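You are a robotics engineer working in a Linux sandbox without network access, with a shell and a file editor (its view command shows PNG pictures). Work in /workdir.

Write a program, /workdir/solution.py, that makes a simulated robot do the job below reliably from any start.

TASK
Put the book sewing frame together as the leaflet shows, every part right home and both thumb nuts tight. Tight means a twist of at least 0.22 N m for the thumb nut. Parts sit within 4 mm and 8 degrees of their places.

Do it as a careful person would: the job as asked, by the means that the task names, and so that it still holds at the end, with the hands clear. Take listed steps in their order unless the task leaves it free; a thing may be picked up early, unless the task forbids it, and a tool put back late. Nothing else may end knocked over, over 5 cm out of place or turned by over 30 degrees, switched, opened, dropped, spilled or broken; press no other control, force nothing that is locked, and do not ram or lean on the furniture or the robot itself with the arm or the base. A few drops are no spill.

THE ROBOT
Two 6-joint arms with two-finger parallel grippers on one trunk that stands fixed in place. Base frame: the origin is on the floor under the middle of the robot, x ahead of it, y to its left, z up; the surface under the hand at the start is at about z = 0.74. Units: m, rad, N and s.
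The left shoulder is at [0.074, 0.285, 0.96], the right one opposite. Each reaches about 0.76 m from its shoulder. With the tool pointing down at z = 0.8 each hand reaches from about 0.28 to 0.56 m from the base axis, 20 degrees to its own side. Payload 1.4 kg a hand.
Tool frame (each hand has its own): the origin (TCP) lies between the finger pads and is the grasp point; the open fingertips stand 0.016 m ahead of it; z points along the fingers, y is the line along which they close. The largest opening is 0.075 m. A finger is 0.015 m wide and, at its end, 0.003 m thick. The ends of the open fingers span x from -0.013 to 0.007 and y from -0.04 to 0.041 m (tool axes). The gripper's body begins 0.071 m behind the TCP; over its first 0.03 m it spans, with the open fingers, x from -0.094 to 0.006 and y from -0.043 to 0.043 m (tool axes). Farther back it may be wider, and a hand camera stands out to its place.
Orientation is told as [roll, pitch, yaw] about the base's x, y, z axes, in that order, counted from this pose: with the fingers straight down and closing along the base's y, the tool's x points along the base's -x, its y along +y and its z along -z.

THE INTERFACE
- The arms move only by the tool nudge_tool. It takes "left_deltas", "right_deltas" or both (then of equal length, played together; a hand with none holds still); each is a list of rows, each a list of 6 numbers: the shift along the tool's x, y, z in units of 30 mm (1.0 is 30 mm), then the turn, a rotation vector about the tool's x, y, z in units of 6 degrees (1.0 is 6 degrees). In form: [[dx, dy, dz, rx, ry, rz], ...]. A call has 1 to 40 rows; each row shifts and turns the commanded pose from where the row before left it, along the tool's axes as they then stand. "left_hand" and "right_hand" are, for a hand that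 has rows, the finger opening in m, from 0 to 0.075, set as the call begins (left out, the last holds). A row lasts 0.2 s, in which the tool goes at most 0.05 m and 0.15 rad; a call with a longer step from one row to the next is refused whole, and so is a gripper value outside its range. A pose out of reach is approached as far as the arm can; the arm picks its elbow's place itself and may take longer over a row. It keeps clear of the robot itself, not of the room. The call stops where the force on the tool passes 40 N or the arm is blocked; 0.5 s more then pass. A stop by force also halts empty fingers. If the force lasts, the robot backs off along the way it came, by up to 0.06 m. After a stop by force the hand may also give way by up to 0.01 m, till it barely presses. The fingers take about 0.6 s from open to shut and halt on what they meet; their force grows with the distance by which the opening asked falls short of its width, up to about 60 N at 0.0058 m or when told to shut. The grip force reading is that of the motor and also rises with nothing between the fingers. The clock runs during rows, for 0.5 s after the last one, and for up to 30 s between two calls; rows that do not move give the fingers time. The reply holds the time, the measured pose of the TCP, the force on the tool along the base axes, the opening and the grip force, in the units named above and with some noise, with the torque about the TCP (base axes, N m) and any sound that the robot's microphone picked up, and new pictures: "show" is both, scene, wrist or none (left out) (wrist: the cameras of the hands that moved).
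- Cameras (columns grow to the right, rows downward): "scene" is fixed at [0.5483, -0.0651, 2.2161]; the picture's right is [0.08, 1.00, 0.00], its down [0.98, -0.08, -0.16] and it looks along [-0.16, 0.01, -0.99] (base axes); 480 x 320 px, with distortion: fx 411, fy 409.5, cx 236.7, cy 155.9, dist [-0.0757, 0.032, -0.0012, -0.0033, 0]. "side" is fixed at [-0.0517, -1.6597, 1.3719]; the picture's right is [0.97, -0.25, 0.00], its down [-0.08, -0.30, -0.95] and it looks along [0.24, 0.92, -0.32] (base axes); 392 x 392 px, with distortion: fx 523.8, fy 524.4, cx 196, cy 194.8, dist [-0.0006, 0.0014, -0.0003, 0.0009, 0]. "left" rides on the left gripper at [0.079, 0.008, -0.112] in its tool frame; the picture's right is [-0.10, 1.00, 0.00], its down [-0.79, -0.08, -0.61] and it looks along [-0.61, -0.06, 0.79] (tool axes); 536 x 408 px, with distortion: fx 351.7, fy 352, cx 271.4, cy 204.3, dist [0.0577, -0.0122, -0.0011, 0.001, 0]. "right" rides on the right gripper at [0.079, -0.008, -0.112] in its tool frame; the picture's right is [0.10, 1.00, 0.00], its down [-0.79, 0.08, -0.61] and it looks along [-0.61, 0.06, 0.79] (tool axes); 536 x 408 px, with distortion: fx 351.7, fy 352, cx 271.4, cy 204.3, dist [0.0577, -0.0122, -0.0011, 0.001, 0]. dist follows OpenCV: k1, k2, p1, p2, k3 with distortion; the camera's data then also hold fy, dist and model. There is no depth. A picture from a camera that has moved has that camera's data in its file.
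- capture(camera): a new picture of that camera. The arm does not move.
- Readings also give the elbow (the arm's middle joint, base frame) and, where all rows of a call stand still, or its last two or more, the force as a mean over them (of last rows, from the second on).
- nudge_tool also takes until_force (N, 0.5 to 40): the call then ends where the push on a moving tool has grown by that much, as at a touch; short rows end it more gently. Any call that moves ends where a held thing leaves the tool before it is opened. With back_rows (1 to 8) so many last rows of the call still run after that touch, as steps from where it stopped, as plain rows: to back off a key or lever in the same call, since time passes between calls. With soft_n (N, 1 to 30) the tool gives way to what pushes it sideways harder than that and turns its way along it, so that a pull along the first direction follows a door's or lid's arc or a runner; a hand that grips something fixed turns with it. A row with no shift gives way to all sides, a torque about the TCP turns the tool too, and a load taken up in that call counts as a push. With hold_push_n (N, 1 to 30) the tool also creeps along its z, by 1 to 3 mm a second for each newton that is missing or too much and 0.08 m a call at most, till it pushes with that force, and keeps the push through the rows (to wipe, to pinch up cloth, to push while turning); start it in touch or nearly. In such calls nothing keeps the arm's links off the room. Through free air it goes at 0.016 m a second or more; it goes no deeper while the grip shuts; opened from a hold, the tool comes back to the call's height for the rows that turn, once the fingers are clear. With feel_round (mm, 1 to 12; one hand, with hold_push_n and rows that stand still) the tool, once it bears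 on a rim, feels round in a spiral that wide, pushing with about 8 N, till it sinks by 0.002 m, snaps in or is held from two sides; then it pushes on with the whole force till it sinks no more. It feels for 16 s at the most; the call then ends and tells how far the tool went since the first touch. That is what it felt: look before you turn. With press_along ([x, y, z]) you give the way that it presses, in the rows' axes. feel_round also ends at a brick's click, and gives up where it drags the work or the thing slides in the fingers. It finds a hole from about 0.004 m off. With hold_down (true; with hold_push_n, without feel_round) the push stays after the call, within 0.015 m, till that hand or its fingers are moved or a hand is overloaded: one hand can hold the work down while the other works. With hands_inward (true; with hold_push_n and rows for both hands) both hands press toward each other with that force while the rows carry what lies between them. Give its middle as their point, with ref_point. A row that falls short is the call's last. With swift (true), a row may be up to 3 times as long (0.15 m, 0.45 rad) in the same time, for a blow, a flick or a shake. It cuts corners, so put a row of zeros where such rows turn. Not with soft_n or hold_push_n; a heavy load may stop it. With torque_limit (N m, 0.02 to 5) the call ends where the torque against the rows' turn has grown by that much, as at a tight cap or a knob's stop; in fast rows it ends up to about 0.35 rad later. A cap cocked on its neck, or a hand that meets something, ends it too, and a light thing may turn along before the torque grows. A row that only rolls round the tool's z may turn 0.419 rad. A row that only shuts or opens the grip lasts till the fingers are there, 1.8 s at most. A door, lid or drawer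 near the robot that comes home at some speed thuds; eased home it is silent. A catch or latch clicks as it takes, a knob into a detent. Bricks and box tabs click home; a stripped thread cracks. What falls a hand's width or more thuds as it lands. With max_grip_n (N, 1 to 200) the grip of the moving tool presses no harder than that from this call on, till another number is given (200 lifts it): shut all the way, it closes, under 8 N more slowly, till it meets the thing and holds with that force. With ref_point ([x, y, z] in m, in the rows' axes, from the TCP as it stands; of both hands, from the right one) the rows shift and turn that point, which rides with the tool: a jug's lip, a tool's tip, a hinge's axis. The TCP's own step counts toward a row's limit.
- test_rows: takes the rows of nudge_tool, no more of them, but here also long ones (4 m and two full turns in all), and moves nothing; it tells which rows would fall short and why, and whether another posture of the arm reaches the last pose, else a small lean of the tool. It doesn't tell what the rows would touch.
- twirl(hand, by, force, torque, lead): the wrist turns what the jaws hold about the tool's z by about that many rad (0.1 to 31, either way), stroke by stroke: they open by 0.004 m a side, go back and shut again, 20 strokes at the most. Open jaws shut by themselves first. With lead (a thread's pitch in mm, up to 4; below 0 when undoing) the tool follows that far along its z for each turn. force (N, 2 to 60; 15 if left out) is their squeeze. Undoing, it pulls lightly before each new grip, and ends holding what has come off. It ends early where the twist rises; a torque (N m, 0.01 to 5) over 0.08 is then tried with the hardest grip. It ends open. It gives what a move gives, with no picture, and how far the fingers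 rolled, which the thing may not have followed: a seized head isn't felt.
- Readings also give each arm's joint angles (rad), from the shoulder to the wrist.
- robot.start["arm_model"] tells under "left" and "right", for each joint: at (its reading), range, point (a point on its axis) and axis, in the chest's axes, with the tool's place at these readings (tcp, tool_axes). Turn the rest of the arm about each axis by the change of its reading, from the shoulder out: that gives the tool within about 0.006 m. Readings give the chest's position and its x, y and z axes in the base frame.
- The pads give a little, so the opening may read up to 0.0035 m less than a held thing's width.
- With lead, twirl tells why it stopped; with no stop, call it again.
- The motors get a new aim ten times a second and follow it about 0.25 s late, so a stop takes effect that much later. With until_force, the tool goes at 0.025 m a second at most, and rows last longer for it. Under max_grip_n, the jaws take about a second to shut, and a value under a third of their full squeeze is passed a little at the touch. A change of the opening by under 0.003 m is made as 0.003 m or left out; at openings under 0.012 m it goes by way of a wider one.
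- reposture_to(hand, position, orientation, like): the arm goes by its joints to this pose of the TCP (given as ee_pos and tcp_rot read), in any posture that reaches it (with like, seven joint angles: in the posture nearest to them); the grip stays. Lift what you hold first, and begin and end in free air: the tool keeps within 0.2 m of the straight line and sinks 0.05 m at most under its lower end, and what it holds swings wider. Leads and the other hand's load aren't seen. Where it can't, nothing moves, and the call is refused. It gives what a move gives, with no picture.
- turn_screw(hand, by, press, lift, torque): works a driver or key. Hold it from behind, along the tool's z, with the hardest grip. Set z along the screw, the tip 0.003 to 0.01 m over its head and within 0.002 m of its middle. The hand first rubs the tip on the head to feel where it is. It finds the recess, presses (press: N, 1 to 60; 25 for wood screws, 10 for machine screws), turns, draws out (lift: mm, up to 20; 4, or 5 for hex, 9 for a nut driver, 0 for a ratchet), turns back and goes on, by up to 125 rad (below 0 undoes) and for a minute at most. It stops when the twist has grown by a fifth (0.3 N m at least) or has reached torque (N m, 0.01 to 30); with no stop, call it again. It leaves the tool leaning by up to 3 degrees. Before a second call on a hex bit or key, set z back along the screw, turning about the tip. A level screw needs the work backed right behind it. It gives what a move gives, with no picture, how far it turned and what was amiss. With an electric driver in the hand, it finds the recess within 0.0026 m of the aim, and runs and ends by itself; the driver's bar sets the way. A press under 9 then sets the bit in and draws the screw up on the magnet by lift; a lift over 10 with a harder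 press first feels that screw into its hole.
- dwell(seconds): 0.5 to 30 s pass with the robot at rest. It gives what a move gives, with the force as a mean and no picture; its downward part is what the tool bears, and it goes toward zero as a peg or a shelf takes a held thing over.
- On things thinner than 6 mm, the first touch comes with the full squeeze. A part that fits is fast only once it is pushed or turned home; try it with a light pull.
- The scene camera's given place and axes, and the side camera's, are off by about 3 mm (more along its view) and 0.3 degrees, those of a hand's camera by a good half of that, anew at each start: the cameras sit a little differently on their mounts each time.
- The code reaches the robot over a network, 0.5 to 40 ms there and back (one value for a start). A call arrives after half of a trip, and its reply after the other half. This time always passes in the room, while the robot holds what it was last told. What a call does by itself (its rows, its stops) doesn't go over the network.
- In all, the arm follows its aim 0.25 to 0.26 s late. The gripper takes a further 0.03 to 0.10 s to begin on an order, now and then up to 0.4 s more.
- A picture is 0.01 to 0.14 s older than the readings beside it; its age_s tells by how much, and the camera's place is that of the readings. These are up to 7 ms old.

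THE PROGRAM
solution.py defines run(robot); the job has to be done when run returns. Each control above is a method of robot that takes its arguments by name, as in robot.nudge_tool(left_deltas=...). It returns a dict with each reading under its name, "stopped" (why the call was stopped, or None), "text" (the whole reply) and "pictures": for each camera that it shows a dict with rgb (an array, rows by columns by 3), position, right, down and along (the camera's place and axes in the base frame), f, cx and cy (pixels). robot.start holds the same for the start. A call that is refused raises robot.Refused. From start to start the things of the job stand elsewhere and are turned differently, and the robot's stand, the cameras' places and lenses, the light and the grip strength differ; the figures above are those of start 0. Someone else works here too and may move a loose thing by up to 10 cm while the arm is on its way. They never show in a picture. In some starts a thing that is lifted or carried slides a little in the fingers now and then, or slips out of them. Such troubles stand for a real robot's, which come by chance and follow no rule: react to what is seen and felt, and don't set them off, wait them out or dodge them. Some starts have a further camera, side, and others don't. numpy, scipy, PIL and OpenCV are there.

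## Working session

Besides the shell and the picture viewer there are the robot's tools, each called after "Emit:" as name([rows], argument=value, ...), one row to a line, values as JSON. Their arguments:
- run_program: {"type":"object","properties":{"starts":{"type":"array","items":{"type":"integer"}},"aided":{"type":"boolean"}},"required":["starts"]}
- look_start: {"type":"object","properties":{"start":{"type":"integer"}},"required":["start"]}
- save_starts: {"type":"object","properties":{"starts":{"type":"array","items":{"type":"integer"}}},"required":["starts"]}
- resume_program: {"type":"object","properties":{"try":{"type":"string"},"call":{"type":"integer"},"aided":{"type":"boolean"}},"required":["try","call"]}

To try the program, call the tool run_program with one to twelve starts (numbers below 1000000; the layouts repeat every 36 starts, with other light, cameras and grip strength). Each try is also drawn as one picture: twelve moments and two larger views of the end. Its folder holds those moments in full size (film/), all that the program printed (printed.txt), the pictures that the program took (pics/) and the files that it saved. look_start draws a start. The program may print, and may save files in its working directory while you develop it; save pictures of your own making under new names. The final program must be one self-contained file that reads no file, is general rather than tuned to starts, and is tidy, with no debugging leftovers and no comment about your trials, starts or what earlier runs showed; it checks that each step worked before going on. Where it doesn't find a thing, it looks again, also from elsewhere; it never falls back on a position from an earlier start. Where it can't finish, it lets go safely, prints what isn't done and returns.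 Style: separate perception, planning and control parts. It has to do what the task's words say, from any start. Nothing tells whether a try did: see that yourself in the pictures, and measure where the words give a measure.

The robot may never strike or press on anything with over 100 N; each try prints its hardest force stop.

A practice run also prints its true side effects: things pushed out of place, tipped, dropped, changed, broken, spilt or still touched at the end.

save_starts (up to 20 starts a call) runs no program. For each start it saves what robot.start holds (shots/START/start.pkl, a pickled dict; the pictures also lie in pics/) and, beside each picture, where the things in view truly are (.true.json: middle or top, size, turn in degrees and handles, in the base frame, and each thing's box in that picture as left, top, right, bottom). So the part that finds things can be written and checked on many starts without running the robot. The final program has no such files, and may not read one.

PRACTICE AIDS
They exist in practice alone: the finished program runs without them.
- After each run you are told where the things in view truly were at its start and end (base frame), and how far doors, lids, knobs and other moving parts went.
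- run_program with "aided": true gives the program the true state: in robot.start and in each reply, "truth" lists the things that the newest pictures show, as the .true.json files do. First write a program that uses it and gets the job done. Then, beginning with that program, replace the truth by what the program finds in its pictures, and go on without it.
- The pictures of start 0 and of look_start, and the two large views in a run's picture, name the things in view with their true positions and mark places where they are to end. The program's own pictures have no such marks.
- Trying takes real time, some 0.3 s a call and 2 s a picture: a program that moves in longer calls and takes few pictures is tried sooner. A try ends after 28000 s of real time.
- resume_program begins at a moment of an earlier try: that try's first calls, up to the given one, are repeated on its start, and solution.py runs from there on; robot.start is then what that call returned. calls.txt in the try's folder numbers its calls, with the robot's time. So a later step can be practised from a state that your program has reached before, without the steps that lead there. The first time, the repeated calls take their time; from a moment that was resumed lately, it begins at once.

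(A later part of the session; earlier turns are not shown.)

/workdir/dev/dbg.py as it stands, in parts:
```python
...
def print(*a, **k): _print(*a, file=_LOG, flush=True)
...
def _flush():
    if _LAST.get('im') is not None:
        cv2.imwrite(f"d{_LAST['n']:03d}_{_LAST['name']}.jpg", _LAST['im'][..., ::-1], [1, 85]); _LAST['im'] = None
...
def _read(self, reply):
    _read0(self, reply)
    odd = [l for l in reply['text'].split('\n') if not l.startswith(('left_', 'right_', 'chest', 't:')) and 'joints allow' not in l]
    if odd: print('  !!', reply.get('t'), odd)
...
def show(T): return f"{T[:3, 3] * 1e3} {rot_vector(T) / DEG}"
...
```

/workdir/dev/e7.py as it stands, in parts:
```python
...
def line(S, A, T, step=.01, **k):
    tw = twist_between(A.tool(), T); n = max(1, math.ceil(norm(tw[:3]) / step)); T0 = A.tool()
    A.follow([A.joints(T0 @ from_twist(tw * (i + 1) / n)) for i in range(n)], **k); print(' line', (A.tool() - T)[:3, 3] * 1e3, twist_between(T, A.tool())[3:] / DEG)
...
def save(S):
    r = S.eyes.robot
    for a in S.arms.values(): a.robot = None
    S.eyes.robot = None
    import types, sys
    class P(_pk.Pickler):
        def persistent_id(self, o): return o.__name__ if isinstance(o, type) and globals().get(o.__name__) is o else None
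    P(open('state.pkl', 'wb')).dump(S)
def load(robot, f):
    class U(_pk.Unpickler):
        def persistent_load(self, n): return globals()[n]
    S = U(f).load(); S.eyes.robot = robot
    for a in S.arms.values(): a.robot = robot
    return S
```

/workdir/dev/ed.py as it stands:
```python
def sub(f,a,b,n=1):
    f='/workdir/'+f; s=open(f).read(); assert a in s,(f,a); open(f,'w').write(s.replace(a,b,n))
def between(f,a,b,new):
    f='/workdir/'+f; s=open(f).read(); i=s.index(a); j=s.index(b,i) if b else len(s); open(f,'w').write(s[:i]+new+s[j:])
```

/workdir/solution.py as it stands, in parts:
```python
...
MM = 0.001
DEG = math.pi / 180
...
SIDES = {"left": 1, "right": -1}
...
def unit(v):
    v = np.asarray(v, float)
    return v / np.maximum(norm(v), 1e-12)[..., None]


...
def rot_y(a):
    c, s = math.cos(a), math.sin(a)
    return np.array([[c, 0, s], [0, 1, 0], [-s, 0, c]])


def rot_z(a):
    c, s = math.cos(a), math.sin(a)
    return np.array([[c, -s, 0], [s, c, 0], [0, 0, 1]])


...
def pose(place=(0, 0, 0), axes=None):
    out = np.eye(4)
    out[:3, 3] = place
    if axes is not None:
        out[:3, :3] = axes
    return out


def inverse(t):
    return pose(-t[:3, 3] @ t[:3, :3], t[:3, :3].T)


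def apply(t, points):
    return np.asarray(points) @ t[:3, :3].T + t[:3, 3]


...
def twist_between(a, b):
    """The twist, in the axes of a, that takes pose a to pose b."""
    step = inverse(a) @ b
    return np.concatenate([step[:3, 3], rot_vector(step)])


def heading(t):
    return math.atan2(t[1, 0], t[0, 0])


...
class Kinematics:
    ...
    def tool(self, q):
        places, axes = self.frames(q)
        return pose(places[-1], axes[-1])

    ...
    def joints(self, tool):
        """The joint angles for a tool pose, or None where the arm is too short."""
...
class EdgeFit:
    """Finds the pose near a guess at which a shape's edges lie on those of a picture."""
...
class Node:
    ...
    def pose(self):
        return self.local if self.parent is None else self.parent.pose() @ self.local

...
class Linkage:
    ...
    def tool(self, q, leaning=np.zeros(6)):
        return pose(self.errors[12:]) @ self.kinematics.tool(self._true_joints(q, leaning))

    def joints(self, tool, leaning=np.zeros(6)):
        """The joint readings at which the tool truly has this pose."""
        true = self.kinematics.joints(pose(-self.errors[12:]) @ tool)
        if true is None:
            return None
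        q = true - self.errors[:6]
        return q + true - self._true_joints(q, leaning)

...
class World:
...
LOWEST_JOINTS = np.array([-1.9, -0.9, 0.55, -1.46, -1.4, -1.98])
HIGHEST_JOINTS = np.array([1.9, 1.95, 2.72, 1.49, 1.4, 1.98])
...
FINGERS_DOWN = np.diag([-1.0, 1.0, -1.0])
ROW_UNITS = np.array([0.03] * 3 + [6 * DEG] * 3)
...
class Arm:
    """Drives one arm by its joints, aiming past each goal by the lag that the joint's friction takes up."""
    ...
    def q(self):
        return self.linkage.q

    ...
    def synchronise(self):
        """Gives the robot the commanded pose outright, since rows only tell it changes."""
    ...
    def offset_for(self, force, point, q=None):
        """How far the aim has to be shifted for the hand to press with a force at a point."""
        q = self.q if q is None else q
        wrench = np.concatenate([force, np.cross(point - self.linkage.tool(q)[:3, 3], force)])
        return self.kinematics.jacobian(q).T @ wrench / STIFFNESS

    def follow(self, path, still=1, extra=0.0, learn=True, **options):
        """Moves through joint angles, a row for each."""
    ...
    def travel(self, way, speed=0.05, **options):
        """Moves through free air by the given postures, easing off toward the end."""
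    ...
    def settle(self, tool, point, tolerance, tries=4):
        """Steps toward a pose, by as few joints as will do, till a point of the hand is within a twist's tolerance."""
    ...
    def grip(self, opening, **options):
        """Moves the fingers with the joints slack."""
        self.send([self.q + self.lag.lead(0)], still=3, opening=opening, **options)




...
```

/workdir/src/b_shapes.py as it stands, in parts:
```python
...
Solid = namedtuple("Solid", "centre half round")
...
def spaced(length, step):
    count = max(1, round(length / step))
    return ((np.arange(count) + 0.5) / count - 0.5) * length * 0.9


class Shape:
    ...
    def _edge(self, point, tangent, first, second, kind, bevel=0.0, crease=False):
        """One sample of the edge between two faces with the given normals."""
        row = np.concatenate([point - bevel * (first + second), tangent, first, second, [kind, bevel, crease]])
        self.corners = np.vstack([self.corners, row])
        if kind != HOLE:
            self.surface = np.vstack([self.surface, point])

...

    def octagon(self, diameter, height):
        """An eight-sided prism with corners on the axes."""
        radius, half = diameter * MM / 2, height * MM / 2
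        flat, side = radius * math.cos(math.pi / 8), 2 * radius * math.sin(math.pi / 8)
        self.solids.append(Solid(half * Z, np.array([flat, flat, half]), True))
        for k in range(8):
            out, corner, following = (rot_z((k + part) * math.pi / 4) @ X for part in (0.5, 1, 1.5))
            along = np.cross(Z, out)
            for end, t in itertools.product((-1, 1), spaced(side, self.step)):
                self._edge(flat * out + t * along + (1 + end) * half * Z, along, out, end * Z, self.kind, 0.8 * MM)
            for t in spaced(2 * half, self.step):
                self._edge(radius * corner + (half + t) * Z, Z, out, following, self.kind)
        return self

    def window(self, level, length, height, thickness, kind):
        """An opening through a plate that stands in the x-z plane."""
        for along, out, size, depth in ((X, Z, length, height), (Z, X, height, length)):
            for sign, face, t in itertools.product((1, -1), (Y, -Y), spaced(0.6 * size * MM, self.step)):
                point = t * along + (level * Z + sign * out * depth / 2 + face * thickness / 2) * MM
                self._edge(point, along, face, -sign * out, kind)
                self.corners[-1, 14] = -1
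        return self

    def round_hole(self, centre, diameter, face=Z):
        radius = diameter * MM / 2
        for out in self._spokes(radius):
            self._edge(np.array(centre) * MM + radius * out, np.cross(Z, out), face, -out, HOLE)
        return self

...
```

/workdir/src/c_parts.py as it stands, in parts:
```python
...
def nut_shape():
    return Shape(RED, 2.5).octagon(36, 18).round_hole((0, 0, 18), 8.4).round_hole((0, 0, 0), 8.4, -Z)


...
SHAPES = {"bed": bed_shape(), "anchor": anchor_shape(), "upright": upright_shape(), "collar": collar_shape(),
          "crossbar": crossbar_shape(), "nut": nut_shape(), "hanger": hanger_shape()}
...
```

```bash
cd /workdir; cat > dev/e12r.py <<'E'
def run(robot):
  S = load(robot, open('/workdir/runs/019_start22/state.pkl', 'rb'))
  try:
    A = S.arms['right']; nut = part = S.nut; up = S.st['right']['upright']; seat = S.seat
    eye = S.eyes.cameras['right'].local[:3, 3]; c = apply(nut.local, .009 * Z); nut.local[:3, 3] += .04 * (c - eye)
    def tell(tag):
        r = robot.capture(camera='right'); t = [t for t in r.get('truth', []) if t['name'] == 'thumb nut' and t['centre'][2] > .8]
        print(tag, show(nut.pose() @ pose(.009 * Z)), A.opening, [(x['centre'], x['yaw'], x.get('tilt')) for x in t], A.reply['right_torque'], (A.aim - A.q) * 1e3, A.reply['t'])
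    goal = lambda h, a=0: pose([0, 0, h]) @ up.pose() @ seat @ pose(axes=rot_z(a)) @ inverse(part.local)
    tol = np.array([.0004, .0004, .002, .02, .02, .02])
    tell('start'); line(S, A, goal(.006)); A.settle(goal(.004), part.local[:3, 3], tol); tell('hover')
    line(S, A, goal(-.005), .002, learn=False); tell('down')
    line(S, A, goal(-.012), .002, learn=False); tell('down')
    h = (inverse(up.pose() @ seat) @ nut.pose())[2, 3]
    for k in range(4):
        A.follow([A.joints(goal(h, -.1 * (4 * k + i + 1))) for i in range(4)], learn=False, extra=A.offset_for(-3 * Z, part.pose()[:3, 3])); tell('turn')
    print('=== done', A.reply['t'])
  except Exception: print(_tb.format_exc())
  _flush(); save(S)
E
cat src/[a-k]_*.py dev/dbg.py dev/e7.py dev/e12r.py > solution.py
```

```text
(no output)
```

Emit:
resume_program(try="019_start22", call=211, aided=true)

```text
start 22: the program ran to its end; ended at 243 s after 15 calls; force stops 0; side effects: frame nut is still touched; picture: runs/021_start22/film.png
truly, at the start (base frame, m): frame bed middle [0.459, 0.021, 0.753], turned -88.0 degrees; tape anchor middle [0.382, 0.305, 0.773], turned -81.0 degrees; tape hanger middle [0.203, 0.279, 0.747], turned 3.0 degrees; tape anchor middle [0.392, 0.245, 0.773], turned -81.0 degrees; tape hanger middle [0.258, 0.419, 0.747], turned 156.0 degrees; tape anchor middle [0.335, -0.265, 0.773], turned -90.0 degrees; tape hanger middle [0.205, -0.215, 0.747], turned -16.0 degrees; tape anchor middle [0.335, -0.205, 0.773], turned -90.0 degrees; tape hanger middle [0.332, -0.421, 0.747], turned -107.0 degrees; upright middle [0.446, 0.378, 0.84], turned -81.0 degrees; height collar middle [0.374, 0.366, 0.778], turned -81.0 degrees; upright middle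 [0.41, -0.327, 0.84], turned -90.0 degrees; height collar middle [0.337, -0.327, 0.778], turned -90.0 degrees; crossbar middle [0.29, 0.061, 0.748], turned -98.0 degrees; thumb nut middle [0.216, 0.186, 0.749], turned -15.0 degrees; thumb nut middle [0.216, -0.103, 0.749], turned 71.0 degrees
truly, at the end (base frame, m): frame bed middle [0.459, 0.021, 0.753], turned -88.0 degrees; tape anchor middle [0.382, 0.305, 0.773], turned -81.0 degrees; tape hanger middle [0.203, 0.279, 0.747], turned 3.0 degrees; tape anchor middle [0.392, 0.245, 0.773], turned -81.0 degrees; tape hanger middle [0.258, 0.419, 0.747], turned 156.0 degrees; tape anchor middle [0.335, -0.265, 0.773], turned -90.0 degrees; tape anchor middle [0.335, -0.205, 0.773], turned -90.0 degrees; tape hanger middle [0.332, -0.421, 0.747], turned -107.0 degrees; upright middle [0.413, 0.151, 0.838], turned -88.0 degrees; height collar middle [0.414, 0.152, 0.886], turned -88.0 degrees; upright middle [0.425, -0.113, 0.838], turned -91.0 degrees; height collar middle [0.425, -0.112, 0.886], turned -90.0 degrees; crossbar middle [0.42, 0.02, 0.904], turned -88.0 degrees; thumb nut middle [0.216, 0.186, 0.749], turned -15.0 degrees; thumb nut middle [0.424, -0.112, 0.928], turned -42.0 degrees; parts stand middle [0.419, 0.311, 0.754], turned -81.0 degrees
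```

```bash
cd /workdir; R=$(ls -d runs/* | tail -1); echo $R; grep -v -E '^    p.*(bed|collar)|~~|\^\^' $R/log.txt | cut -c1-400 | uniq | tail -32; tail -1 $R/calls.txt
```

```text
runs/021_start22
start [ 426.3 -112.1  937.7] [-0.7 -0.1 50.4] 0.0344 [([0.426, -0.111, 0.938], 50.0, 2)] [0.03, 0.03, 0.04] [-0.9 -1.7 -9.5  2.2 12.8 13.5] 232.7
 line [ 0.1  0.2 -2.6] [-0.1  0.4  0.2]
hover [ 423.8 -113.7  941.5] [ 0.1  0.4 49.8] 0.0344 [([0.424, -0.112, 0.942], 49.0, 1)] [-0.04, -0.01, 0.04] [ -7.  -34.6 -17.7  12.  -13.3   7.7] 233.6
 line [0.6 1.1 1.4] [ 0.1 -0.2 -0.2]
down [ 424.4 -112.7  934.5] [-0.1 -0.3 50.2] 0.0344 [([0.424, -0.113, 0.935], 50.0, 2)] [0.01, 0.05, -0.02] [  3.  -32.4  12.8 -12.3  10.9  -8.5] 235.3
 line [1.  0.2 2.1] [-0.1 -0.2  0.1]
down [ 424.8 -113.6  928.2] [ 0.2 -0.3 49.9] 0.0344 [([0.424, -0.113, 0.928], 49.0, 0)] [-0.07, 0.02, 0.01] [ -7.8 -32.   14.5 -14.3 -11.5  11. ] 237.1
turn [ 425.6 -113.9  927.6] [ 0.2 -0.2 27.6] 0.0344 [([0.424, -0.113, 0.928], 27.0, 0)] [-0.03, 0.08, 0.06] [ -4.9 -20.5  17.8 -14.9  13.   20.5] 238.6
turn [ 425.4 -114.1  927.2] [ 0.1 -0.5  4.8] 0.0344 [([0.424, -0.113, 0.928], 4.0, 0)] [-0.01, 0.05, 0.07] [ -6.4 -13.8   6.2  -4.1  10.6  20.7] 240.1
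turn [ 425.2 -114.3  927.1] [  0.2  -0.4 -18.1] 0.0344 [([0.424, -0.113, 0.928], -19.0, 0)] [-0.03, 0.04, 0.08] [ -4.8 -15.7   8.3  -3.6   2.9  22.7] 241.6
turn [ 425.6 -114.1  927.2] [  0.   -0.1 -41. ] 0.0344 [([0.424, -0.112, 0.928], -42.0, 0)] [-0.03, -0.02, 0.08] [ -4.9 -23.6  21.  -10.1  -8.3  22.2] 243.2
=== done 243.2
226 243.2 s capture
```

```bash
cd /workdir; cat > dev/e13r.py <<'E'
def run(robot):
  S = load(robot, open('/workdir/runs/021_start22/state.pkl', 'rb'))
  try:
    A = S.arms['right']; nut = part = S.nut
    def tell(tag):
        r = robot.capture(camera='right'); t = [t for t in r.get('truth', []) if t['name'] in ('thumb nut', 'crossbar') and t['centre'][2] > .8]
        print(tag, show(nut.pose() @ pose(.009 * Z)), A.opening, [(x['centre'], x['yaw'], x.get('tilt')) for x in t], A.q[5], A.reply['t'])
    for k in range(8):
        A._read(robot.twirl(hand='right', by=6.28, force=20, torque=.35, lead=1.25)); tell('twirl')
        if A.reply['stopped']: break
    print('=== done', A.reply['t'])
  except Exception: print(_tb.format_exc())
  _flush(); save(S)
E
cat src/[a-k]_*.py dev/dbg.py dev/e7.py dev/e13r.py > solution.py
```

```text
(no output)
```

Emit:
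resume_program(try="021_start22", call=226, aided=true)

```text
start 22: the program ran to its end; ended at 271 s after 2 calls; force stops 0; side effects: frame nut is still touched; picture: runs/022_start22/film.png
truly, at the start (base frame, m): frame bed middle [0.459, 0.021, 0.753], turned -88.0 degrees; tape anchor middle [0.382, 0.305, 0.773], turned -81.0 degrees; tape hanger middle [0.203, 0.279, 0.747], turned 3.0 degrees; tape anchor middle [0.392, 0.245, 0.773], turned -81.0 degrees; tape hanger middle [0.258, 0.419, 0.747], turned 156.0 degrees; tape anchor middle [0.335, -0.265, 0.773], turned -90.0 degrees; tape hanger middle [0.205, -0.215, 0.747], turned -16.0 degrees; tape anchor middle [0.335, -0.205, 0.773], turned -90.0 degrees; tape hanger middle [0.332, -0.421, 0.747], turned -107.0 degrees; upright middle [0.446, 0.378, 0.84], turned -81.0 degrees; height collar middle [0.374, 0.366, 0.778], turned -81.0 degrees; upright middle [0.41, -0.327, 0.84], turned -90.0 degrees; height collar middle [0.337, -0.327, 0.778], turned -90.0 degrees; crossbar middle [0.29, 0.061, 0.748], turned -98.0 degrees; thumb nut middle [0.216, 0.186, 0.749], turned -15.0 degrees; thumb nut middle [0.216, -0.103, 0.749], turned 71.0 degrees
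truly, at the end (base frame, m): frame bed middle [0.459, 0.021, 0.753], turned -88.0 degrees; tape anchor middle [0.382, 0.305, 0.773], turned -81.0 degrees; tape hanger middle [0.203, 0.279, 0.747], turned 3.0 degrees; tape anchor middle [0.392, 0.245, 0.773], turned -81.0 degrees; tape hanger middle [0.258, 0.419, 0.747], turned 156.0 degrees; tape anchor middle [0.335, -0.265, 0.773], turned -90.0 degrees; tape hanger middle [0.205, -0.215, 0.747], turned -16.0 degrees; tape anchor middle [0.335, -0.205, 0.773], turned -90.0 degrees; tape hanger middle [0.332, -0.421, 0.747], turned -107.0 degrees; upright middle [0.413, 0.151, 0.838], turned -88.0 degrees; height collar middle [0.414, 0.151, 0.886], turned -88.0 degrees; upright middle [0.426, -0.113, 0.838], turned -90.0 degrees; height collar middle [0.426, -0.113, 0.886], turned -90.0 degrees; crossbar middle [0.421, 0.019, 0.904], turned -87.0 degrees; thumb nut middle [0.216, 0.186, 0.749], turned -15.0 degrees; thumb nut middle [0.428, -0.113, 0.928], turned -67.0 degrees
```

```bash
cd /workdir; R=$(ls -d runs/* | tail -1); echo $R; grep -v -E '^    p.*(bed|collar)|~~|\^\^' $R/log.txt | cut -c1-400 | uniq | tail -32; tail -1 $R/calls.txt
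```

```text
runs/022_start22
  !! 271.4 ['fingers rolled: 0.506', 'strokes: 3', 'stopped: the arm has no room for the strokes']
twirl [ 428.5 -110.8  916.9] [ -0.1  -0.4 -62.4] 0.0346 [([0.421, 0.019, 0.904], -87.0, 0), ([0.428, -0.113, 0.928], -67.0, 1)] 1.8722037786228591 271.4
=== done 271.4
228 271.4 s capture
```

```bash
cd /workdir; cd dev; python - <<'E'
from ed import *
between('src/b_shapes.py','    def octagon(','    def window(','''    def knob(self, diameter, height, lobes, wave):
        """A cylinder with a wavy rim."""
        radius, half, count = diameter * MM / 2, height * MM / 2, 6 * lobes
        self.solids.append(Solid(half * Z, np.array([(1 - wave) * radius] * 2 + [half]), True))
        angles = 2 * math.pi * np.arange(count) / count
        rim = np.array([rot_z(a) @ X * radius * (1 + wave * math.cos(lobes * a)) for a in angles])
        sides = unit(np.roll(rim, -1, 0) - rim)
        for point, before, after in zip(rim, np.roll(sides, 1, 0), sides):
            along = unit(before + after)
            for end in (-1, 1):
                self._edge(point + (1 + end) * half * Z, along, np.cross(along, Z), end * Z, self.kind, 0.8 * MM)
            for t in spaced(2 * half, self.step):
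                self._edge(point + (half + t) * Z, Z, np.cross(before, Z), np.cross(after, Z), self.kind)
        return self

''')
sub('src/c_parts.py','octagon(36, 18).round_hole((0, 0, 18), 8.4).round_hole((0, 0, 0), 8.4, -Z)','knob(36, 18, 8, 0.04).round_hole((0, 0, 18), 8.7).round_hole((0, 0, 0), 8.7, -Z)')
E
cd ..; cat > dev/e13r.py <<'E'
def run(robot):
  S = load(robot, open('/workdir/runs/021_start22/state.pkl', 'rb'))
  try:
    A = S.arms['right']; nut = part = S.nut; up = S.st['right']['upright']; nut.shape = SHAPES['nut']
    def tell(tag, pic=True):
        t = []
        if pic: r = robot.capture(camera='right'); t = [t for t in r.get('truth', []) if t['name'] in ('thumb nut', 'crossbar') and t['centre'][2] > .8]
        print(tag, A.tool()[:3, 3] * 1e3, round(heading(A.tool()) / DEG), A.opening, A.reply['right_finger_force'], [(x['centre'], x['yaw'], x.get('tilt')) for x in t], round(A.q[5], 3), (A.aim - A.q) * 1e3, A.reply['right_torque'][2], A.reply['t'])
    c = apply(up.pose(), .175 * Z); c[2] = .937
    at = lambda a: pose(c, rot_z(a) @ FINGERS_DOWN)
    ok = [a for a in np.arange(3, -2.5, -.135) if abs(A.linkage.joints(at(a))[5]) < 1.95]
    def sweep(angles, **k):
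        try: A.follow([A.joints(at(a)) for a in angles], **k)
        except Setback as e: print(e)
    for k in range(9):
        A.grip(.05); now = heading(A.tool() @ pose(axes=FINGERS_DOWN))
        sweep([a for a in ok[::-1] if a > now]); tell('back', False)
        A.grip(0, max_grip_n=(6, 8, 10)[min(k, 2)]); tell('grip')
        sweep(ok[1:], learn=False, torque_limit=.25); tell('turned')
        if A.reply['stopped']: break
    print('=== done', A.reply['t'])
  except Exception: print(_tb.format_exc())
  _flush(); save(S)
E
cat src/[a-k]_*.py dev/dbg.py dev/e7.py dev/e13r.py > solution.py
```

```text
(no output)
```

Emit:
resume_program(try="021_start22", call=226, aided=true)

```text
start 22: the program ran to its end; ended at 394 s after 54 calls; force stops 0; side effects: frame nut is still touched; picture: runs/023_start22/film.png
truly, at the start (base frame, m): frame bed middle [0.459, 0.021, 0.753], turned -88.0 degrees; tape anchor middle [0.382, 0.305, 0.773], turned -81.0 degrees; tape hanger middle [0.203, 0.279, 0.747], turned 3.0 degrees; tape anchor middle [0.392, 0.245, 0.773], turned -81.0 degrees; tape hanger middle [0.258, 0.419, 0.747], turned 156.0 degrees; tape anchor middle [0.335, -0.265, 0.773], turned -90.0 degrees; tape hanger middle [0.205, -0.215, 0.747], turned -16.0 degrees; tape anchor middle [0.335, -0.205, 0.773], turned -90.0 degrees; tape hanger middle [0.332, -0.421, 0.747], turned -107.0 degrees; upright middle [0.446, 0.378, 0.84], turned -81.0 degrees; height collar middle [0.374, 0.366, 0.778], turned -81.0 degrees; upright middle [0.41, -0.327, 0.84], turned -90.0 degrees; height collar middle [0.337, -0.327, 0.778], turned -90.0 degrees; crossbar middle [0.29, 0.061, 0.748], turned -98.0 degrees; thumb nut middle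 [0.216, 0.186, 0.749], turned -15.0 degrees; thumb nut middle [0.216, -0.103, 0.749], turned 71.0 degrees
truly, at the end (base frame, m): frame bed middle [0.459, 0.021, 0.753], turned -88.0 degrees; tape anchor middle [0.382, 0.305, 0.773], turned -81.0 degrees; tape hanger middle [0.203, 0.279, 0.747], turned 3.0 degrees; tape anchor middle [0.392, 0.245, 0.773], turned -81.0 degrees; tape hanger middle [0.258, 0.419, 0.747], turned 156.0 degrees; tape anchor middle [0.335, -0.265, 0.773], turned -90.0 degrees; tape hanger middle [0.205, -0.215, 0.747], turned -16.0 degrees; tape anchor middle [0.335, -0.205, 0.773], turned -90.0 degrees; tape hanger middle [0.332, -0.421, 0.747], turned -107.0 degrees; upright middle [0.414, 0.151, 0.838], turned -88.0 degrees; height collar middle [0.415, 0.151, 0.886], turned -88.0 degrees; upright middle [0.424, -0.112, 0.838], turned -90.0 degrees; height collar middle [0.424, -0.112, 0.886], turned -95.0 degrees; crossbar middle [0.418, 0.02, 0.904], turned -88.0 degrees; thumb nut middle [0.216, 0.186, 0.749], turned -15.0 degrees; thumb nut middle [0.424, -0.112, 0.921], turned 94.0 degrees
```

```bash
cd /workdir; R=$(ls -d runs/* | tail -1); echo $R; grep -v -E '^    p.*(bed|collar)|~~|\^\^' $R/log.txt | cut -c1-300 | uniq | tail -32; tail -1 $R/calls.txt
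```

```text
runs/023_start22
back [ 424.7 -112.3  941.1] -40 0.0504 0.2 [] -1.866 [ -7.1 -26.5  11.7  -9.2  -9.8 -24.2] -0.04 251.0
grip [ 424.7 -111.8  940.5] -39 0.0356 6.5 [([0.42, 0.019, 0.904], -88.0, 0), ([0.426, -0.111, 0.928], -42.0, 1)] -1.872 [-1.1 -4.9 -5.   2.8 -1.   5.7] 0.02 252.3
turned [ 424.4 -114.   939.7] 97 0.0355 6.7 [([0.419, 0.019, 0.904], -88.0, 0), ([0.424, -0.111, 0.927], 95.0, 1)] 1.816 [  2.8 -25.5  17.8 -13.    0.9  25.1] 0.07 259.3
back [ 422.1 -111.6  938.1] -39 0.0494 0.1 [] -1.873 [ -8.2 -24.6   9.3  -9.4   2.3 -23.5] -0.05 267.7
grip [ 421.4 -110.5  937.5] -39 0.0346 5.7 [([0.419, 0.019, 0.904], -88.0, 0), ([0.425, -0.112, 0.927], 94.0, 0)] -1.877 [-3.6 -3.  -5.8  2.5 -1.1  2.9] 0.03 269.1
turned [ 425.2 -114.4  937.1] 97 0.0346 6.0 [([0.419, 0.021, 0.904], -88.0, 0), ([0.424, -0.11, 0.927], -129.0, 1)] 1.82 [  4.3 -29.6  16.1 -10.9   2.4  23.7] 0.06 276.0
back [ 423.3 -111.4  937.9] -38 0.0505 0.0 [] -1.891 [ -7.  -24.5  11.9 -10.3   2.1  -9.6] -0.05 284.6
grip [ 423.1 -110.9  936.9] -38 0.0356 6.9 [([0.419, 0.02, 0.904], -88.0, 0), ([0.425, -0.111, 0.927], -129.0, 1)] -1.889 [-1.4 -3.4 -5.4  4.6  1.2 -2.2] -0.01 286.0
turned [ 424.9 -113.8  936.4] 97 0.0353 10.4 [([0.419, 0.021, 0.904], -88.0, 0), ([0.424, -0.11, 0.926], 7.0, 1)] 1.814 [  2.5 -29.4  15.2  -6.7   2.3  25.7] 0.09 292.9
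back [ 422.7 -111.1  936.6] -39 0.0504 0.2 [] -1.87 [-10.2 -30.   18.4 -12.7  -2.  -25.5] -0.02 301.6
grip [ 422.3 -110.   936.1] -39 0.0343 10.4 [([0.419, 0.019, 0.904], -88.0, 0), ([0.425, -0.112, 0.926], 6.0, 1)] -1.873 [-3.1 -5.  -1.3  2.8  0.4  1.7] -0.01 302.9
turned [ 423.7 -114.2  936. ] 97 0.0343 10.7 [([0.418, 0.021, 0.904], -88.0, 0), ([0.423, -0.11, 0.925], 142.0, 1)] 1.82 [  1.8 -21.9   0.2   5.4  -4.6  24.5] 0.05 309.8
back [ 422.5 -111.6  937.7] -39 0.0503 0.0 [] -1.873 [-10.4 -28.6  17.9 -11.9  -6.9 -28.7] -0.01 318.3
grip [ 422.3 -110.6  937.1] -39 0.0353 14.7 [([0.419, 0.019, 0.904], -88.0, 0), ([0.425, -0.112, 0.925], 142.0, 1)] -1.877 [-3.2 -4.5 -1.2  3.4 -0.5  3.5] 0.02 319.6
turned [ 424.2 -113.7  936.7] 96 0.0352 14.1 [([0.418, 0.021, 0.904], -88.0, 0), ([0.424, -0.11, 0.924], -84.0, 1)] 1.83 [  1.  -28.2  15.4  -7.3  -3.9  17.8] 0.08 326.5
back [ 421.9 -111.8  937.3] -39 0.0502 0.1 [] -1.877 [-11.9 -28.6  18.1 -14.8  -6.3 -28.7] -0.03 335.0
grip [ 421.3 -110.5  937. ] -38 0.0342 15.2 [([0.419, 0.019, 0.904], -88.0, 0), ([0.425, -0.112, 0.924], -84.0, 0)] -1.883 [-4.7 -4.3  0.   0.4 -0.8  4. ] 0.04 336.4
turned [ 424.7 -114.6  936.9] 97 0.0343 12.2 [([0.419, 0.021, 0.904], -88.0, 0), ([0.424, -0.11, 0.924], 51.0, 1)] 1.825 [  4.2 -24.2  11.   -4.7  -3.8  24.4] 0.07 343.3
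back [ 422.6 -112.8  938.2] -39 0.0503 0.1 [] -1.885 [ -8.8 -27.1  20.2 -19.   -4.3 -23.1] -0.06 351.8
grip [ 422.1 -111.6  937.5] -38 0.0352 14.6 [([0.419, 0.019, 0.904], -88.0, 0), ([0.425, -0.112, 0.923], 51.0, 0)] -1.891 [-4.4 -4.1 -1.   0.6 -2.   4.4] 0.06 353.1
turned [ 424.4 -113.1  937.2] 96 0.0352 13.8 [([0.418, 0.021, 0.904], -88.0, 0), ([0.424, -0.11, 0.923], -175.0, 1)] 1.83 [  0.3 -25.   16.7 -10.4  -3.8  18. ] 0.04 360.0
back [ 422.6 -111.6  936.7] -39 0.0502 0.0 [] -1.878 [-11.5 -34.4  27.9 -23.2  -3.5 -28.1] -0.04 368.5
grip [ 422.  -110.9  936.2] -38 0.0344 12.2 [([0.419, 0.019, 0.904], -88.0, 0), ([0.425, -0.112, 0.923], -175.0, 0)] -1.885 [-3.3 -7.1  4.9 -4.9 -0.4  5.5] 0.01 369.8
turned [ 423.9 -113.8  936. ] 96 0.0343 11.5 [([0.418, 0.021, 0.904], -88.0, 0), ([0.424, -0.11, 0.922], -41.0, 1)] 1.838 [  0.5 -24.9   9.3  -5.1  -6.9  11.6] 0.07 376.9
back [ 422.5 -112.6  938. ] -38 0.0503 0.1 [] -1.886 [-10.9 -28.9  24.  -22.3  -9.1 -21.4] -0.05 385.5
grip [ 420.2 -112.   937. ] -38 0.0353 14.8 [([0.418, 0.019, 0.904], -88.0, 0), ([0.423, -0.114, 0.922], -41.0, 1)] -1.885 [-6.7 -1.4 -4.5 -2.6 -2.3 -2.6] 0.06 386.8
turned [ 424.  -115.4  936.8] 97 0.0352 13.8 [([0.418, 0.02, 0.904], -88.0, 0), ([0.424, -0.112, 0.921], 94.0, 0)] 1.826 [  3.9 -23.8  15.4 -12.3  -8.7  21.7] 0.05 393.8
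=== done 393.8
280 393.8 s capture
```

```bash
cd /workdir; cd dev; python - <<'E'
from ed import *
sub('dev/e13r.py','021_start22','023_start22')
between('dev/e13r.py',"    for k in range(9):","    print('=== done'","""    A.grip(.05); now = heading(A.tool() @ pose(axes=FINGERS_DOWN))
    sweep([a for a in ok[::-1] if a > now]); tell('back', False)
    A.grip(0, max_grip_n=8); tell('grip')
    for k in range(1, 22, 2):
        sweep(ok[k:k + 2], learn=False); tell('turned')
        if A.reply['right_torque'][2] > .14: break
    A.grip(0, max_grip_n=200); tell('grip')
    a = heading(A.tool() @ pose(axes=FINGERS_DOWN))
    for k in range(16):
        a -= .02 if k < 10 else .04; sweep([a], learn=False); tell('tight', k % 2)
    A.grip(0); tell('slack')
""")
E
cd ..; cat src/[a-k]_*.py dev/dbg.py dev/e7.py dev/e13r.py > solution.py
```

```text
(no output)
```

Emit:
resume_program(try="023_start22", call=280, aided=true)

```text
start 22: the program ran to its end; ended at 426 s after 40 calls; force stops 0; side effects: frame nut is still touched; picture: runs/024_start22/film.png
truly, at the start (base frame, m): frame bed middle [0.459, 0.021, 0.753], turned -88.0 degrees; tape anchor middle [0.382, 0.305, 0.773], turned -81.0 degrees; tape hanger middle [0.203, 0.279, 0.747], turned 3.0 degrees; tape anchor middle [0.392, 0.245, 0.773], turned -81.0 degrees; tape hanger middle [0.258, 0.419, 0.747], turned 156.0 degrees; tape anchor middle [0.335, -0.265, 0.773], turned -90.0 degrees; tape hanger middle [0.205, -0.215, 0.747], turned -16.0 degrees; tape anchor middle [0.335, -0.205, 0.773], turned -90.0 degrees; tape hanger middle [0.332, -0.421, 0.747], turned -107.0 degrees; upright middle [0.446, 0.378, 0.84], turned -81.0 degrees; height collar middle [0.374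, 0.366, 0.778], turned -81.0 degrees; upright middle [0.41, -0.327, 0.84], turned -90.0 degrees; height collar middle [0.337, -0.327, 0.778], turned -90.0 degrees; crossbar middle [0.29, 0.061, 0.748], turned -98.0 degrees; thumb nut middle [0.216, 0.186, 0.749], turned -15.0 degrees; thumb nut middle [0.216, -0.103, 0.749], turned 71.0 degrees
truly, at the end (base frame, m): frame bed middle [0.459, 0.021, 0.753], turned -88.0 degrees; tape anchor middle [0.382, 0.305, 0.773], turned -81.0 degrees; tape hanger middle [0.203, 0.279, 0.747], turned 3.0 degrees; tape anchor middle [0.392, 0.245, 0.773], turned -81.0 degrees; tape hanger middle [0.258, 0.419, 0.747], turned 156.0 degrees; tape anchor middle [0.335, -0.265, 0.773], turned -90.0 degrees; tape hanger middle [0.205, -0.215, 0.747], turned -16.0 degrees; tape anchor middle [0.335, -0.205, 0.773], turned -90.0 degrees; tape hanger middle [0.332, -0.421, 0.747], turned -107.0 degrees; upright middle [0.409, 0.147, 0.839], turned -87.0 degrees; height collar middle [0.406, 0.143, 0.887], turned -88.0 degrees; upright middle [0.423, -0.117, 0.839], turned -89.0 degrees; height collar middle [0.421, -0.12, 0.887], turned -94.0 degrees; crossbar middle [0.412, 0.011, 0.912], turned -86.0 degrees; thumb nut middle [0.216, 0.186, 0.749], turned -15.0 degrees; thumb nut middle [0.42, -0.122, 0.921], turned 40.0 degrees
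```

```bash
cd /workdir; R=$(ls -d runs/* | tail -1); echo $R; grep -v -E '^    p.*(bed|collar)|~~|\^\^' $R/log.txt | sed -E 's/\[ *4[0-9. -]*\]//; s/\(\[[0-9., -]*\],/(/g' | cut -c1-200 | uniq | tail -36; tail -1 $R/calls.txt
```

```text
runs/024_start22
back  -39 0.0502 0.1 [] -1.875 [-11.5 -27.8  22.2 -19.2  -8.  -30.1] 0.0 402.2
grip  -39 0.0346 15.6 [( -88.0, 0), ( 93.0, 0)] -1.879 [-3.7 -6.4  7.2 -7.9 -0.7  3.1] -0.02 403.5
turned  -54 0.0346 7.0 [( -88.0, 0), ( 80.0, 0)] -1.604 [ -1.7  18.4 -11.2   9.2   4.6  23.9] 0.09 404.9
turned  -70 0.0346 7.2 [( -88.0, 0), ( 64.0, 0)] -1.333 [-15.2  18.5 -10.8  10.9   8.6  19.6] 0.06 406.2
turned  -86 0.0346 7.2 [( -88.0, 0), ( 51.0, 0)] -1.075 [-11.2   8.6   5.5   0.7   9.2  21.1] 0.13 407.4
turned  -100 0.0352 11.1 [( -89.0, 0), ( 47.0, 0)] -0.83 [-14.3  15.8  -5.9  16.   10.1  29.7] 0.18 408.6
grip  -100 0.0346 52.4 [( -88.0, 0), ( 47.0, 0)] -0.826 [-5.5 -5.1  8.3 -2.3 -0.7 -5.5] 0.04 409.9
tight  -101 0.0344 52.7 [] -0.818 [-17.1 -22.6  19.3  24.1  21.4  29.5] 0.24 410.8
tight  -102 0.0344 52.7 [( -89.0, 0), ( 46.0, 0)] -0.796 [-15.3  15.8  -5.6  16.1  19.2  26.2] 0.27 411.7
tight  -103 0.0344 52.7 [] -0.784 [-16.9 -28.1  27.   18.8  16.4  32.7] 0.29 412.7
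tight  -104 0.0344 52.9 [( -89.0, 0), ( 44.0, 0)] -0.765 [-16.   10.6   1.8  10.   16.6  31.6] 0.33 413.6
tight  -105 0.0344 52.6 [] -0.75 [-17.3 -30.   30.1 -12.5  14.5  35.2] 0.33 414.5
tight  -106 0.0344 53.2 [( -89.0, 1), ( 42.0, 1)] -0.738 [-18.8  20.2  24.1  19.3  14.   41.8] 0.37 415.4
tight  -107 0.0344 52.3 [] -0.718 [-17.2  13.8  -3.1  13.1  14.6  40.3] 0.43 416.4
tight  -108 0.0344 52.4 [( -89.0, 0), ( 40.0, 0)] -0.705 [-18.1 -32.7  33.4  13.   14.2  45.4] 0.41 417.3
tight  -109 0.0344 52.6 [] -0.689 [-18.5 -28.7  27.4  17.2  13.   48. ] 0.46 418.2
tight  -110 0.0344 52.9 [( -90.0, 1), ( 38.0, 1)] -0.672 [-17.6  17.2  -8.9  15.5  14.   49.9] 0.45 419.1
tight  -115 0.0115 0.0 [] -0.592 [-17.9  13.    9.3  28.   21.4   5.9] -0.05 420.3
  !! 420.6 ['stopped in row 1 (right hand): the held thing left the tool; the commanded pose is now the measured one']
the right arm stopped: stopped in row 1 (right hand): the held thing left the tool; the commanded pose is now the measured one
tight  -115 0.0 41.2 [( -87.0, 4), ( 40.0, 4)] -0.583 [0. 0. 0. 0. 0. 0.] 0.07 420.6
tight  -119 0.0 40.7 [] -0.527 [-18.4  23.9  14.8  54.9  30.   14. ] 0.04 421.5
tight  -122 0.0 40.7 [( -87.0, 4), ( 40.0, 4)] -0.486 [-16.8  14.1  -2.4  41.3  28.    9.7] -0.01 422.4
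tight  -124 0.0 40.7 [] -0.449 [-16.6 -28.8  28.6  44.1  28.2   9.8] 0.01 423.4
tight  -126 0.0 40.3 [( -87.0, 4), ( 40.0, 4)] -0.413 [-15.2  21.2 -13.2  48.2  29.    9.2] 0.04 424.3
slack  -126 0.0 40.6 [( -86.0, 4), ( 40.0, 4)] -0.411 [-2.7 -0.4  1.1 14.2  2.8 -3.2] -0.01 425.6
=== done 425.6
320 425.6 s capture
```

```bash
cd /workdir
cat > dev/e14r.py <<'E'
def run(robot):
    W = World(); arms = {s: Arm(robot, W, s) for s in SIDES}; rng = np.random.default_rng(1)
    for s, A in arms.items(): A.command = pose([.3, .4 * SIDES[s], .98], rot_y(-.3) @ FINGERS_DOWN); A.aim = A.kinematics.joints(A.command); A.synchronise()
    for s, A in arms.items():
        sg = SIDES[s]; up = lambda q0: np.array([q0, .1, 1.5, 1.0, 0, 0])
        A.travel([up(A.q[0]), up(1.25 * sg)])
        for i in range(22):
            while True:
                r, z, tilt, yaw = rng.uniform(.25, .65), rng.uniform(.83, .97), rng.uniform(-.5, .8), rng.uniform(-1.5, 1.5)
                T = pose(A.kinematics.base * [1, 1, 0], rot_z(1.25 * sg)) @ pose([r, 0, z], rot_z(yaw) @ rot_y(-tilt) @ FINGERS_DOWN); q = A.kinematics.joints(T)
                if q is not None and (q > LOWEST_JOINTS + .1).all() and (q < HIGHEST_JOINTS - .03).all(): break
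            try:
                A.travel([q])
                for k in range(3): A.follow([A.q + rng.choice([-1, 1], 6) * rng.uniform(.008, .02, 6)])
            except Setback as e: print(e); A.synchronise()
        A.travel([up(A.q[0]), up(-.3 * sg)])
        for k in range(2):
            for P, d in (([.3, .1 * sg, .84], [-.15, 0, 0]), ([.15, .1 * sg, .95], [0, 0, -.08])):
                T = pose(P, rot_z(-1.5 * sg) @ FINGERS_DOWN)
                print(robot.test_rows(**{s + '_deltas': [(twist_between(a, b) / ROW_UNITS).tolist() for a, b in ((A.command, T), (T, pose(d) @ T))]})['text'])
            A.synchronise()
        A.travel([up(.6 * sg)])
E
cat src/[a-k]_*.py dev/dbg.py dev/e7.py dev/e14r.py > solution.py
```

```text
(no output)
```

Emit:
run_program(starts=[2,5,10], aided=true)

```text
start 2: the program ran to its end; ended at 308 s after 196 calls; force stops 0; side effects: none; picture: runs/025_start2/film.png
truly, at the start (base frame, m): frame bed middle [0.493, -0.008, 0.753], turned -85.0 degrees; tape anchor middle [0.435, 0.315, 0.773], turned -90.0 degrees; tape hanger middle [0.652, 0.327, 0.747], turned 36.0 degrees; tape anchor middle [0.435, 0.255, 0.773], turned -90.0 degrees; tape hanger middle [0.599, 0.22, 0.747], turned -78.0 degrees; tape anchor middle [0.439, -0.363, 0.773], turned -94.0 degrees; tape hanger middle [0.703, -0.413, 0.747], turned 153.0 degrees; tape anchor middle [0.444, -0.303, 0.773], turned -94.0 degrees; tape hanger middle [0.586, -0.251, 0.747], turned 62.0 degrees; upright middle [0.51, 0.377, 0.84], turned -90.0 degrees; height collar middle [0.437, 0.377, 0.778], turned -90.0 degrees; upright middle [0.51, -0.43, 0.84], turned -94.0 degrees; height collar middle [0.437, -0.425, 0.778], turned -94.0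 degrees; crossbar middle [0.315, -0.001, 0.748], turned -74.0 degrees; thumb nut middle [0.348, 0.236, 0.749], turned -171.0 degrees; thumb nut middle [0.307, -0.288, 0.749], turned 22.0 degrees
truly, at the end (base frame, m): frame bed middle [0.493, -0.008, 0.753], turned -85.0 degrees; tape anchor middle [0.435, 0.315, 0.773], turned -90.0 degrees; tape hanger middle [0.652, 0.327, 0.747], turned 36.0 degrees; tape anchor middle [0.435, 0.255, 0.773], turned -90.0 degrees; tape hanger middle [0.599, 0.22, 0.747], turned -78.0 degrees; tape anchor middle [0.439, -0.363, 0.773], turned -94.0 degrees; tape hanger middle [0.703, -0.413, 0.747], turned 153.0 degrees; tape anchor middle [0.444, -0.303, 0.773], turned -94.0 degrees; tape hanger middle [0.586, -0.251, 0.747], turned 62.0 degrees; upright middle [0.51, 0.377, 0.84], turned -90.0 degrees; height collar middle [0.437, 0.377, 0.778], turned -90.0 degrees; upright middle [0.51, -0.43, 0.84], turned -94.0 degrees; height collar middle [0.437, -0.425, 0.778], turned -94.0 degrees; crossbar middle [0.315, -0.001, 0.748], turned -74.0 degrees; thumb nut middle [0.348, 0.236, 0.749], turned -171.0 degrees; thumb nut middle [0.307, -0.288, 0.749], turned 22.0 degrees

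start 5: the program ran to its end; ended at 313 s after 196 calls; force stops 0; side effects: none; picture: runs/025_start5/film.png
truly, at the start (base frame, m): frame bed middle [0.52, 0.032, 0.753], turned -81.0 degrees; tape anchor middle [0.453, 0.313, 0.773], turned -91.0 degrees; tape hanger middle [0.62, 0.454, 0.747], turned 88.0 degrees; tape anchor middle [0.452, 0.253, 0.773], turned -91.0 degrees; tape hanger middle [0.329, 0.244, 0.747], turned -135.0 degrees; tape anchor middle [0.488, -0.303, 0.773], turned -105.0 degrees; tape hanger middle [0.407, -0.226, 0.747], turned 5.0 degrees; tape anchor middle [0.503, -0.245, 0.773], turned -105.0 degrees; tape hanger middle [0.634, -0.481, 0.747], turned -172.0 degrees; upright middle [0.53, 0.373, 0.84], turned -91.0 degrees; height collar middle [0.457, 0.375, 0.778], turned -91.0 degrees; upright middle [0.545, -0.382, 0.84], turned -105.0 degrees; height collar middle [0.474, -0.363, 0.778], turned -105.0 degrees; crossbar middle [0.321, 0.025, 0.748], turned -79.0 degrees; thumb nut middle [0.304, 0.341, 0.749], turned -63.0 degrees; thumb nut middle [0.388, -0.323, 0.749], turned 91.0 degrees
truly, at the end (base frame, m): frame bed middle [0.52, 0.032, 0.753], turned -81.0 degrees; tape anchor middle [0.453, 0.313, 0.773], turned -91.0 degrees; tape hanger middle [0.62, 0.454, 0.747], turned 88.0 degrees; tape anchor middle [0.452, 0.253, 0.773], turned -91.0 degrees; tape hanger middle [0.329, 0.244, 0.747], turned -135.0 degrees; tape anchor middle [0.488, -0.303, 0.773], turned -105.0 degrees; tape hanger middle [0.407, -0.226, 0.747], turned 5.0 degrees; tape anchor middle [0.503, -0.245, 0.773], turned -105.0 degrees; tape hanger middle [0.634, -0.481, 0.747], turned -172.0 degrees;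 upright middle [0.53, 0.373, 0.84], turned -91.0 degrees; height collar middle [0.457, 0.375, 0.778], turned -91.0 degrees; upright middle [0.545, -0.382, 0.84], turned -105.0 degrees; height collar middle [0.474, -0.363, 0.778], turned -105.0 degrees; crossbar middle [0.321, 0.025, 0.748], turned -79.0 degrees; thumb nut middle [0.304, 0.341, 0.749], turned -63.0 degrees; thumb nut middle [0.388, -0.323, 0.749], turned 91.0 degrees

start 10: the program ran to its end; ended at 309 s after 196 calls; force stops 0; side effects: none; picture: runs/025_start10/film.png
truly, at the start (base frame, m): frame bed middle [0.564, -0.008, 0.753], turned -97.0 degrees; tape anchor middle [0.448, 0.314, 0.773], turned -88.0 degrees; tape hanger middle [0.438, 0.483, 0.747], turned -156.0 degrees; tape anchor middle [0.449, 0.254, 0.773], turned -88.0 degrees; tape hanger middle [0.384, 0.158, 0.747], turned 158.0 degrees; tape anchor middle [0.523, -0.331, 0.773], turned -97.0 degrees; tape hanger middle [0.37, 0.042, 0.747], turned 106.0 degrees; tape anchor middle [0.531, -0.271, 0.773], turned -97.0 degrees; tape hanger middle [0.372, -0.219, 0.747], turned -130.0 degrees; upright middle [0.521, 0.378, 0.84], turned -88.0 degrees; height collar middle [0.448, 0.376, 0.778], turned -88.0 degrees; upright middle [0.589, -0.402, 0.84], turned -97.0 degrees; height collar middle [0.517, -0.393, 0.778], turned -97.0 degrees; crossbar middle [0.438, -0.038, 0.748], turned 90.0 degrees; thumb nut middle [0.332, 0.322, 0.749], turned -127.0 degrees; thumb nut middle [0.429, -0.286, 0.749], turned 76.0 degrees
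truly, at the end (base frame, m): frame bed middle [0.564, -0.008, 0.753], turned -97.0 degrees; tape anchor middle [0.448, 0.314, 0.773], turned -88.0 degrees; tape hanger middle [0.438, 0.483, 0.747], turned -156.0 degrees; tape anchor middle [0.449, 0.254, 0.773], turned -88.0 degrees; tape hanger middle [0.384, 0.158, 0.747], turned 158.0 degrees; tape anchor middle [0.523, -0.331, 0.773], turned -97.0 degrees; tape hanger middle [0.37, 0.042, 0.747], turned 106.0 degrees; tape anchor middle [0.531, -0.271, 0.773], turned -97.0 degrees; tape hanger middle [0.372, -0.219, 0.747], turned -130.0 degrees; upright middle [0.521, 0.378, 0.84], turned -88.0 degrees; height collar middle [0.448, 0.376, 0.778], turned -88.0 degrees; upright middle [0.589, -0.402, 0.84], turned -97.0 degrees; height collar middle [0.517, -0.393, 0.778], turned -97.0 degrees; crossbar middle [0.438, -0.038, 0.748], turned 90.0 degrees; thumb nut middle [0.332, 0.322, 0.749], turned -127.0 degrees; thumb nut middle [0.429, -0.286, 0.749], turned 76.0 degrees
```

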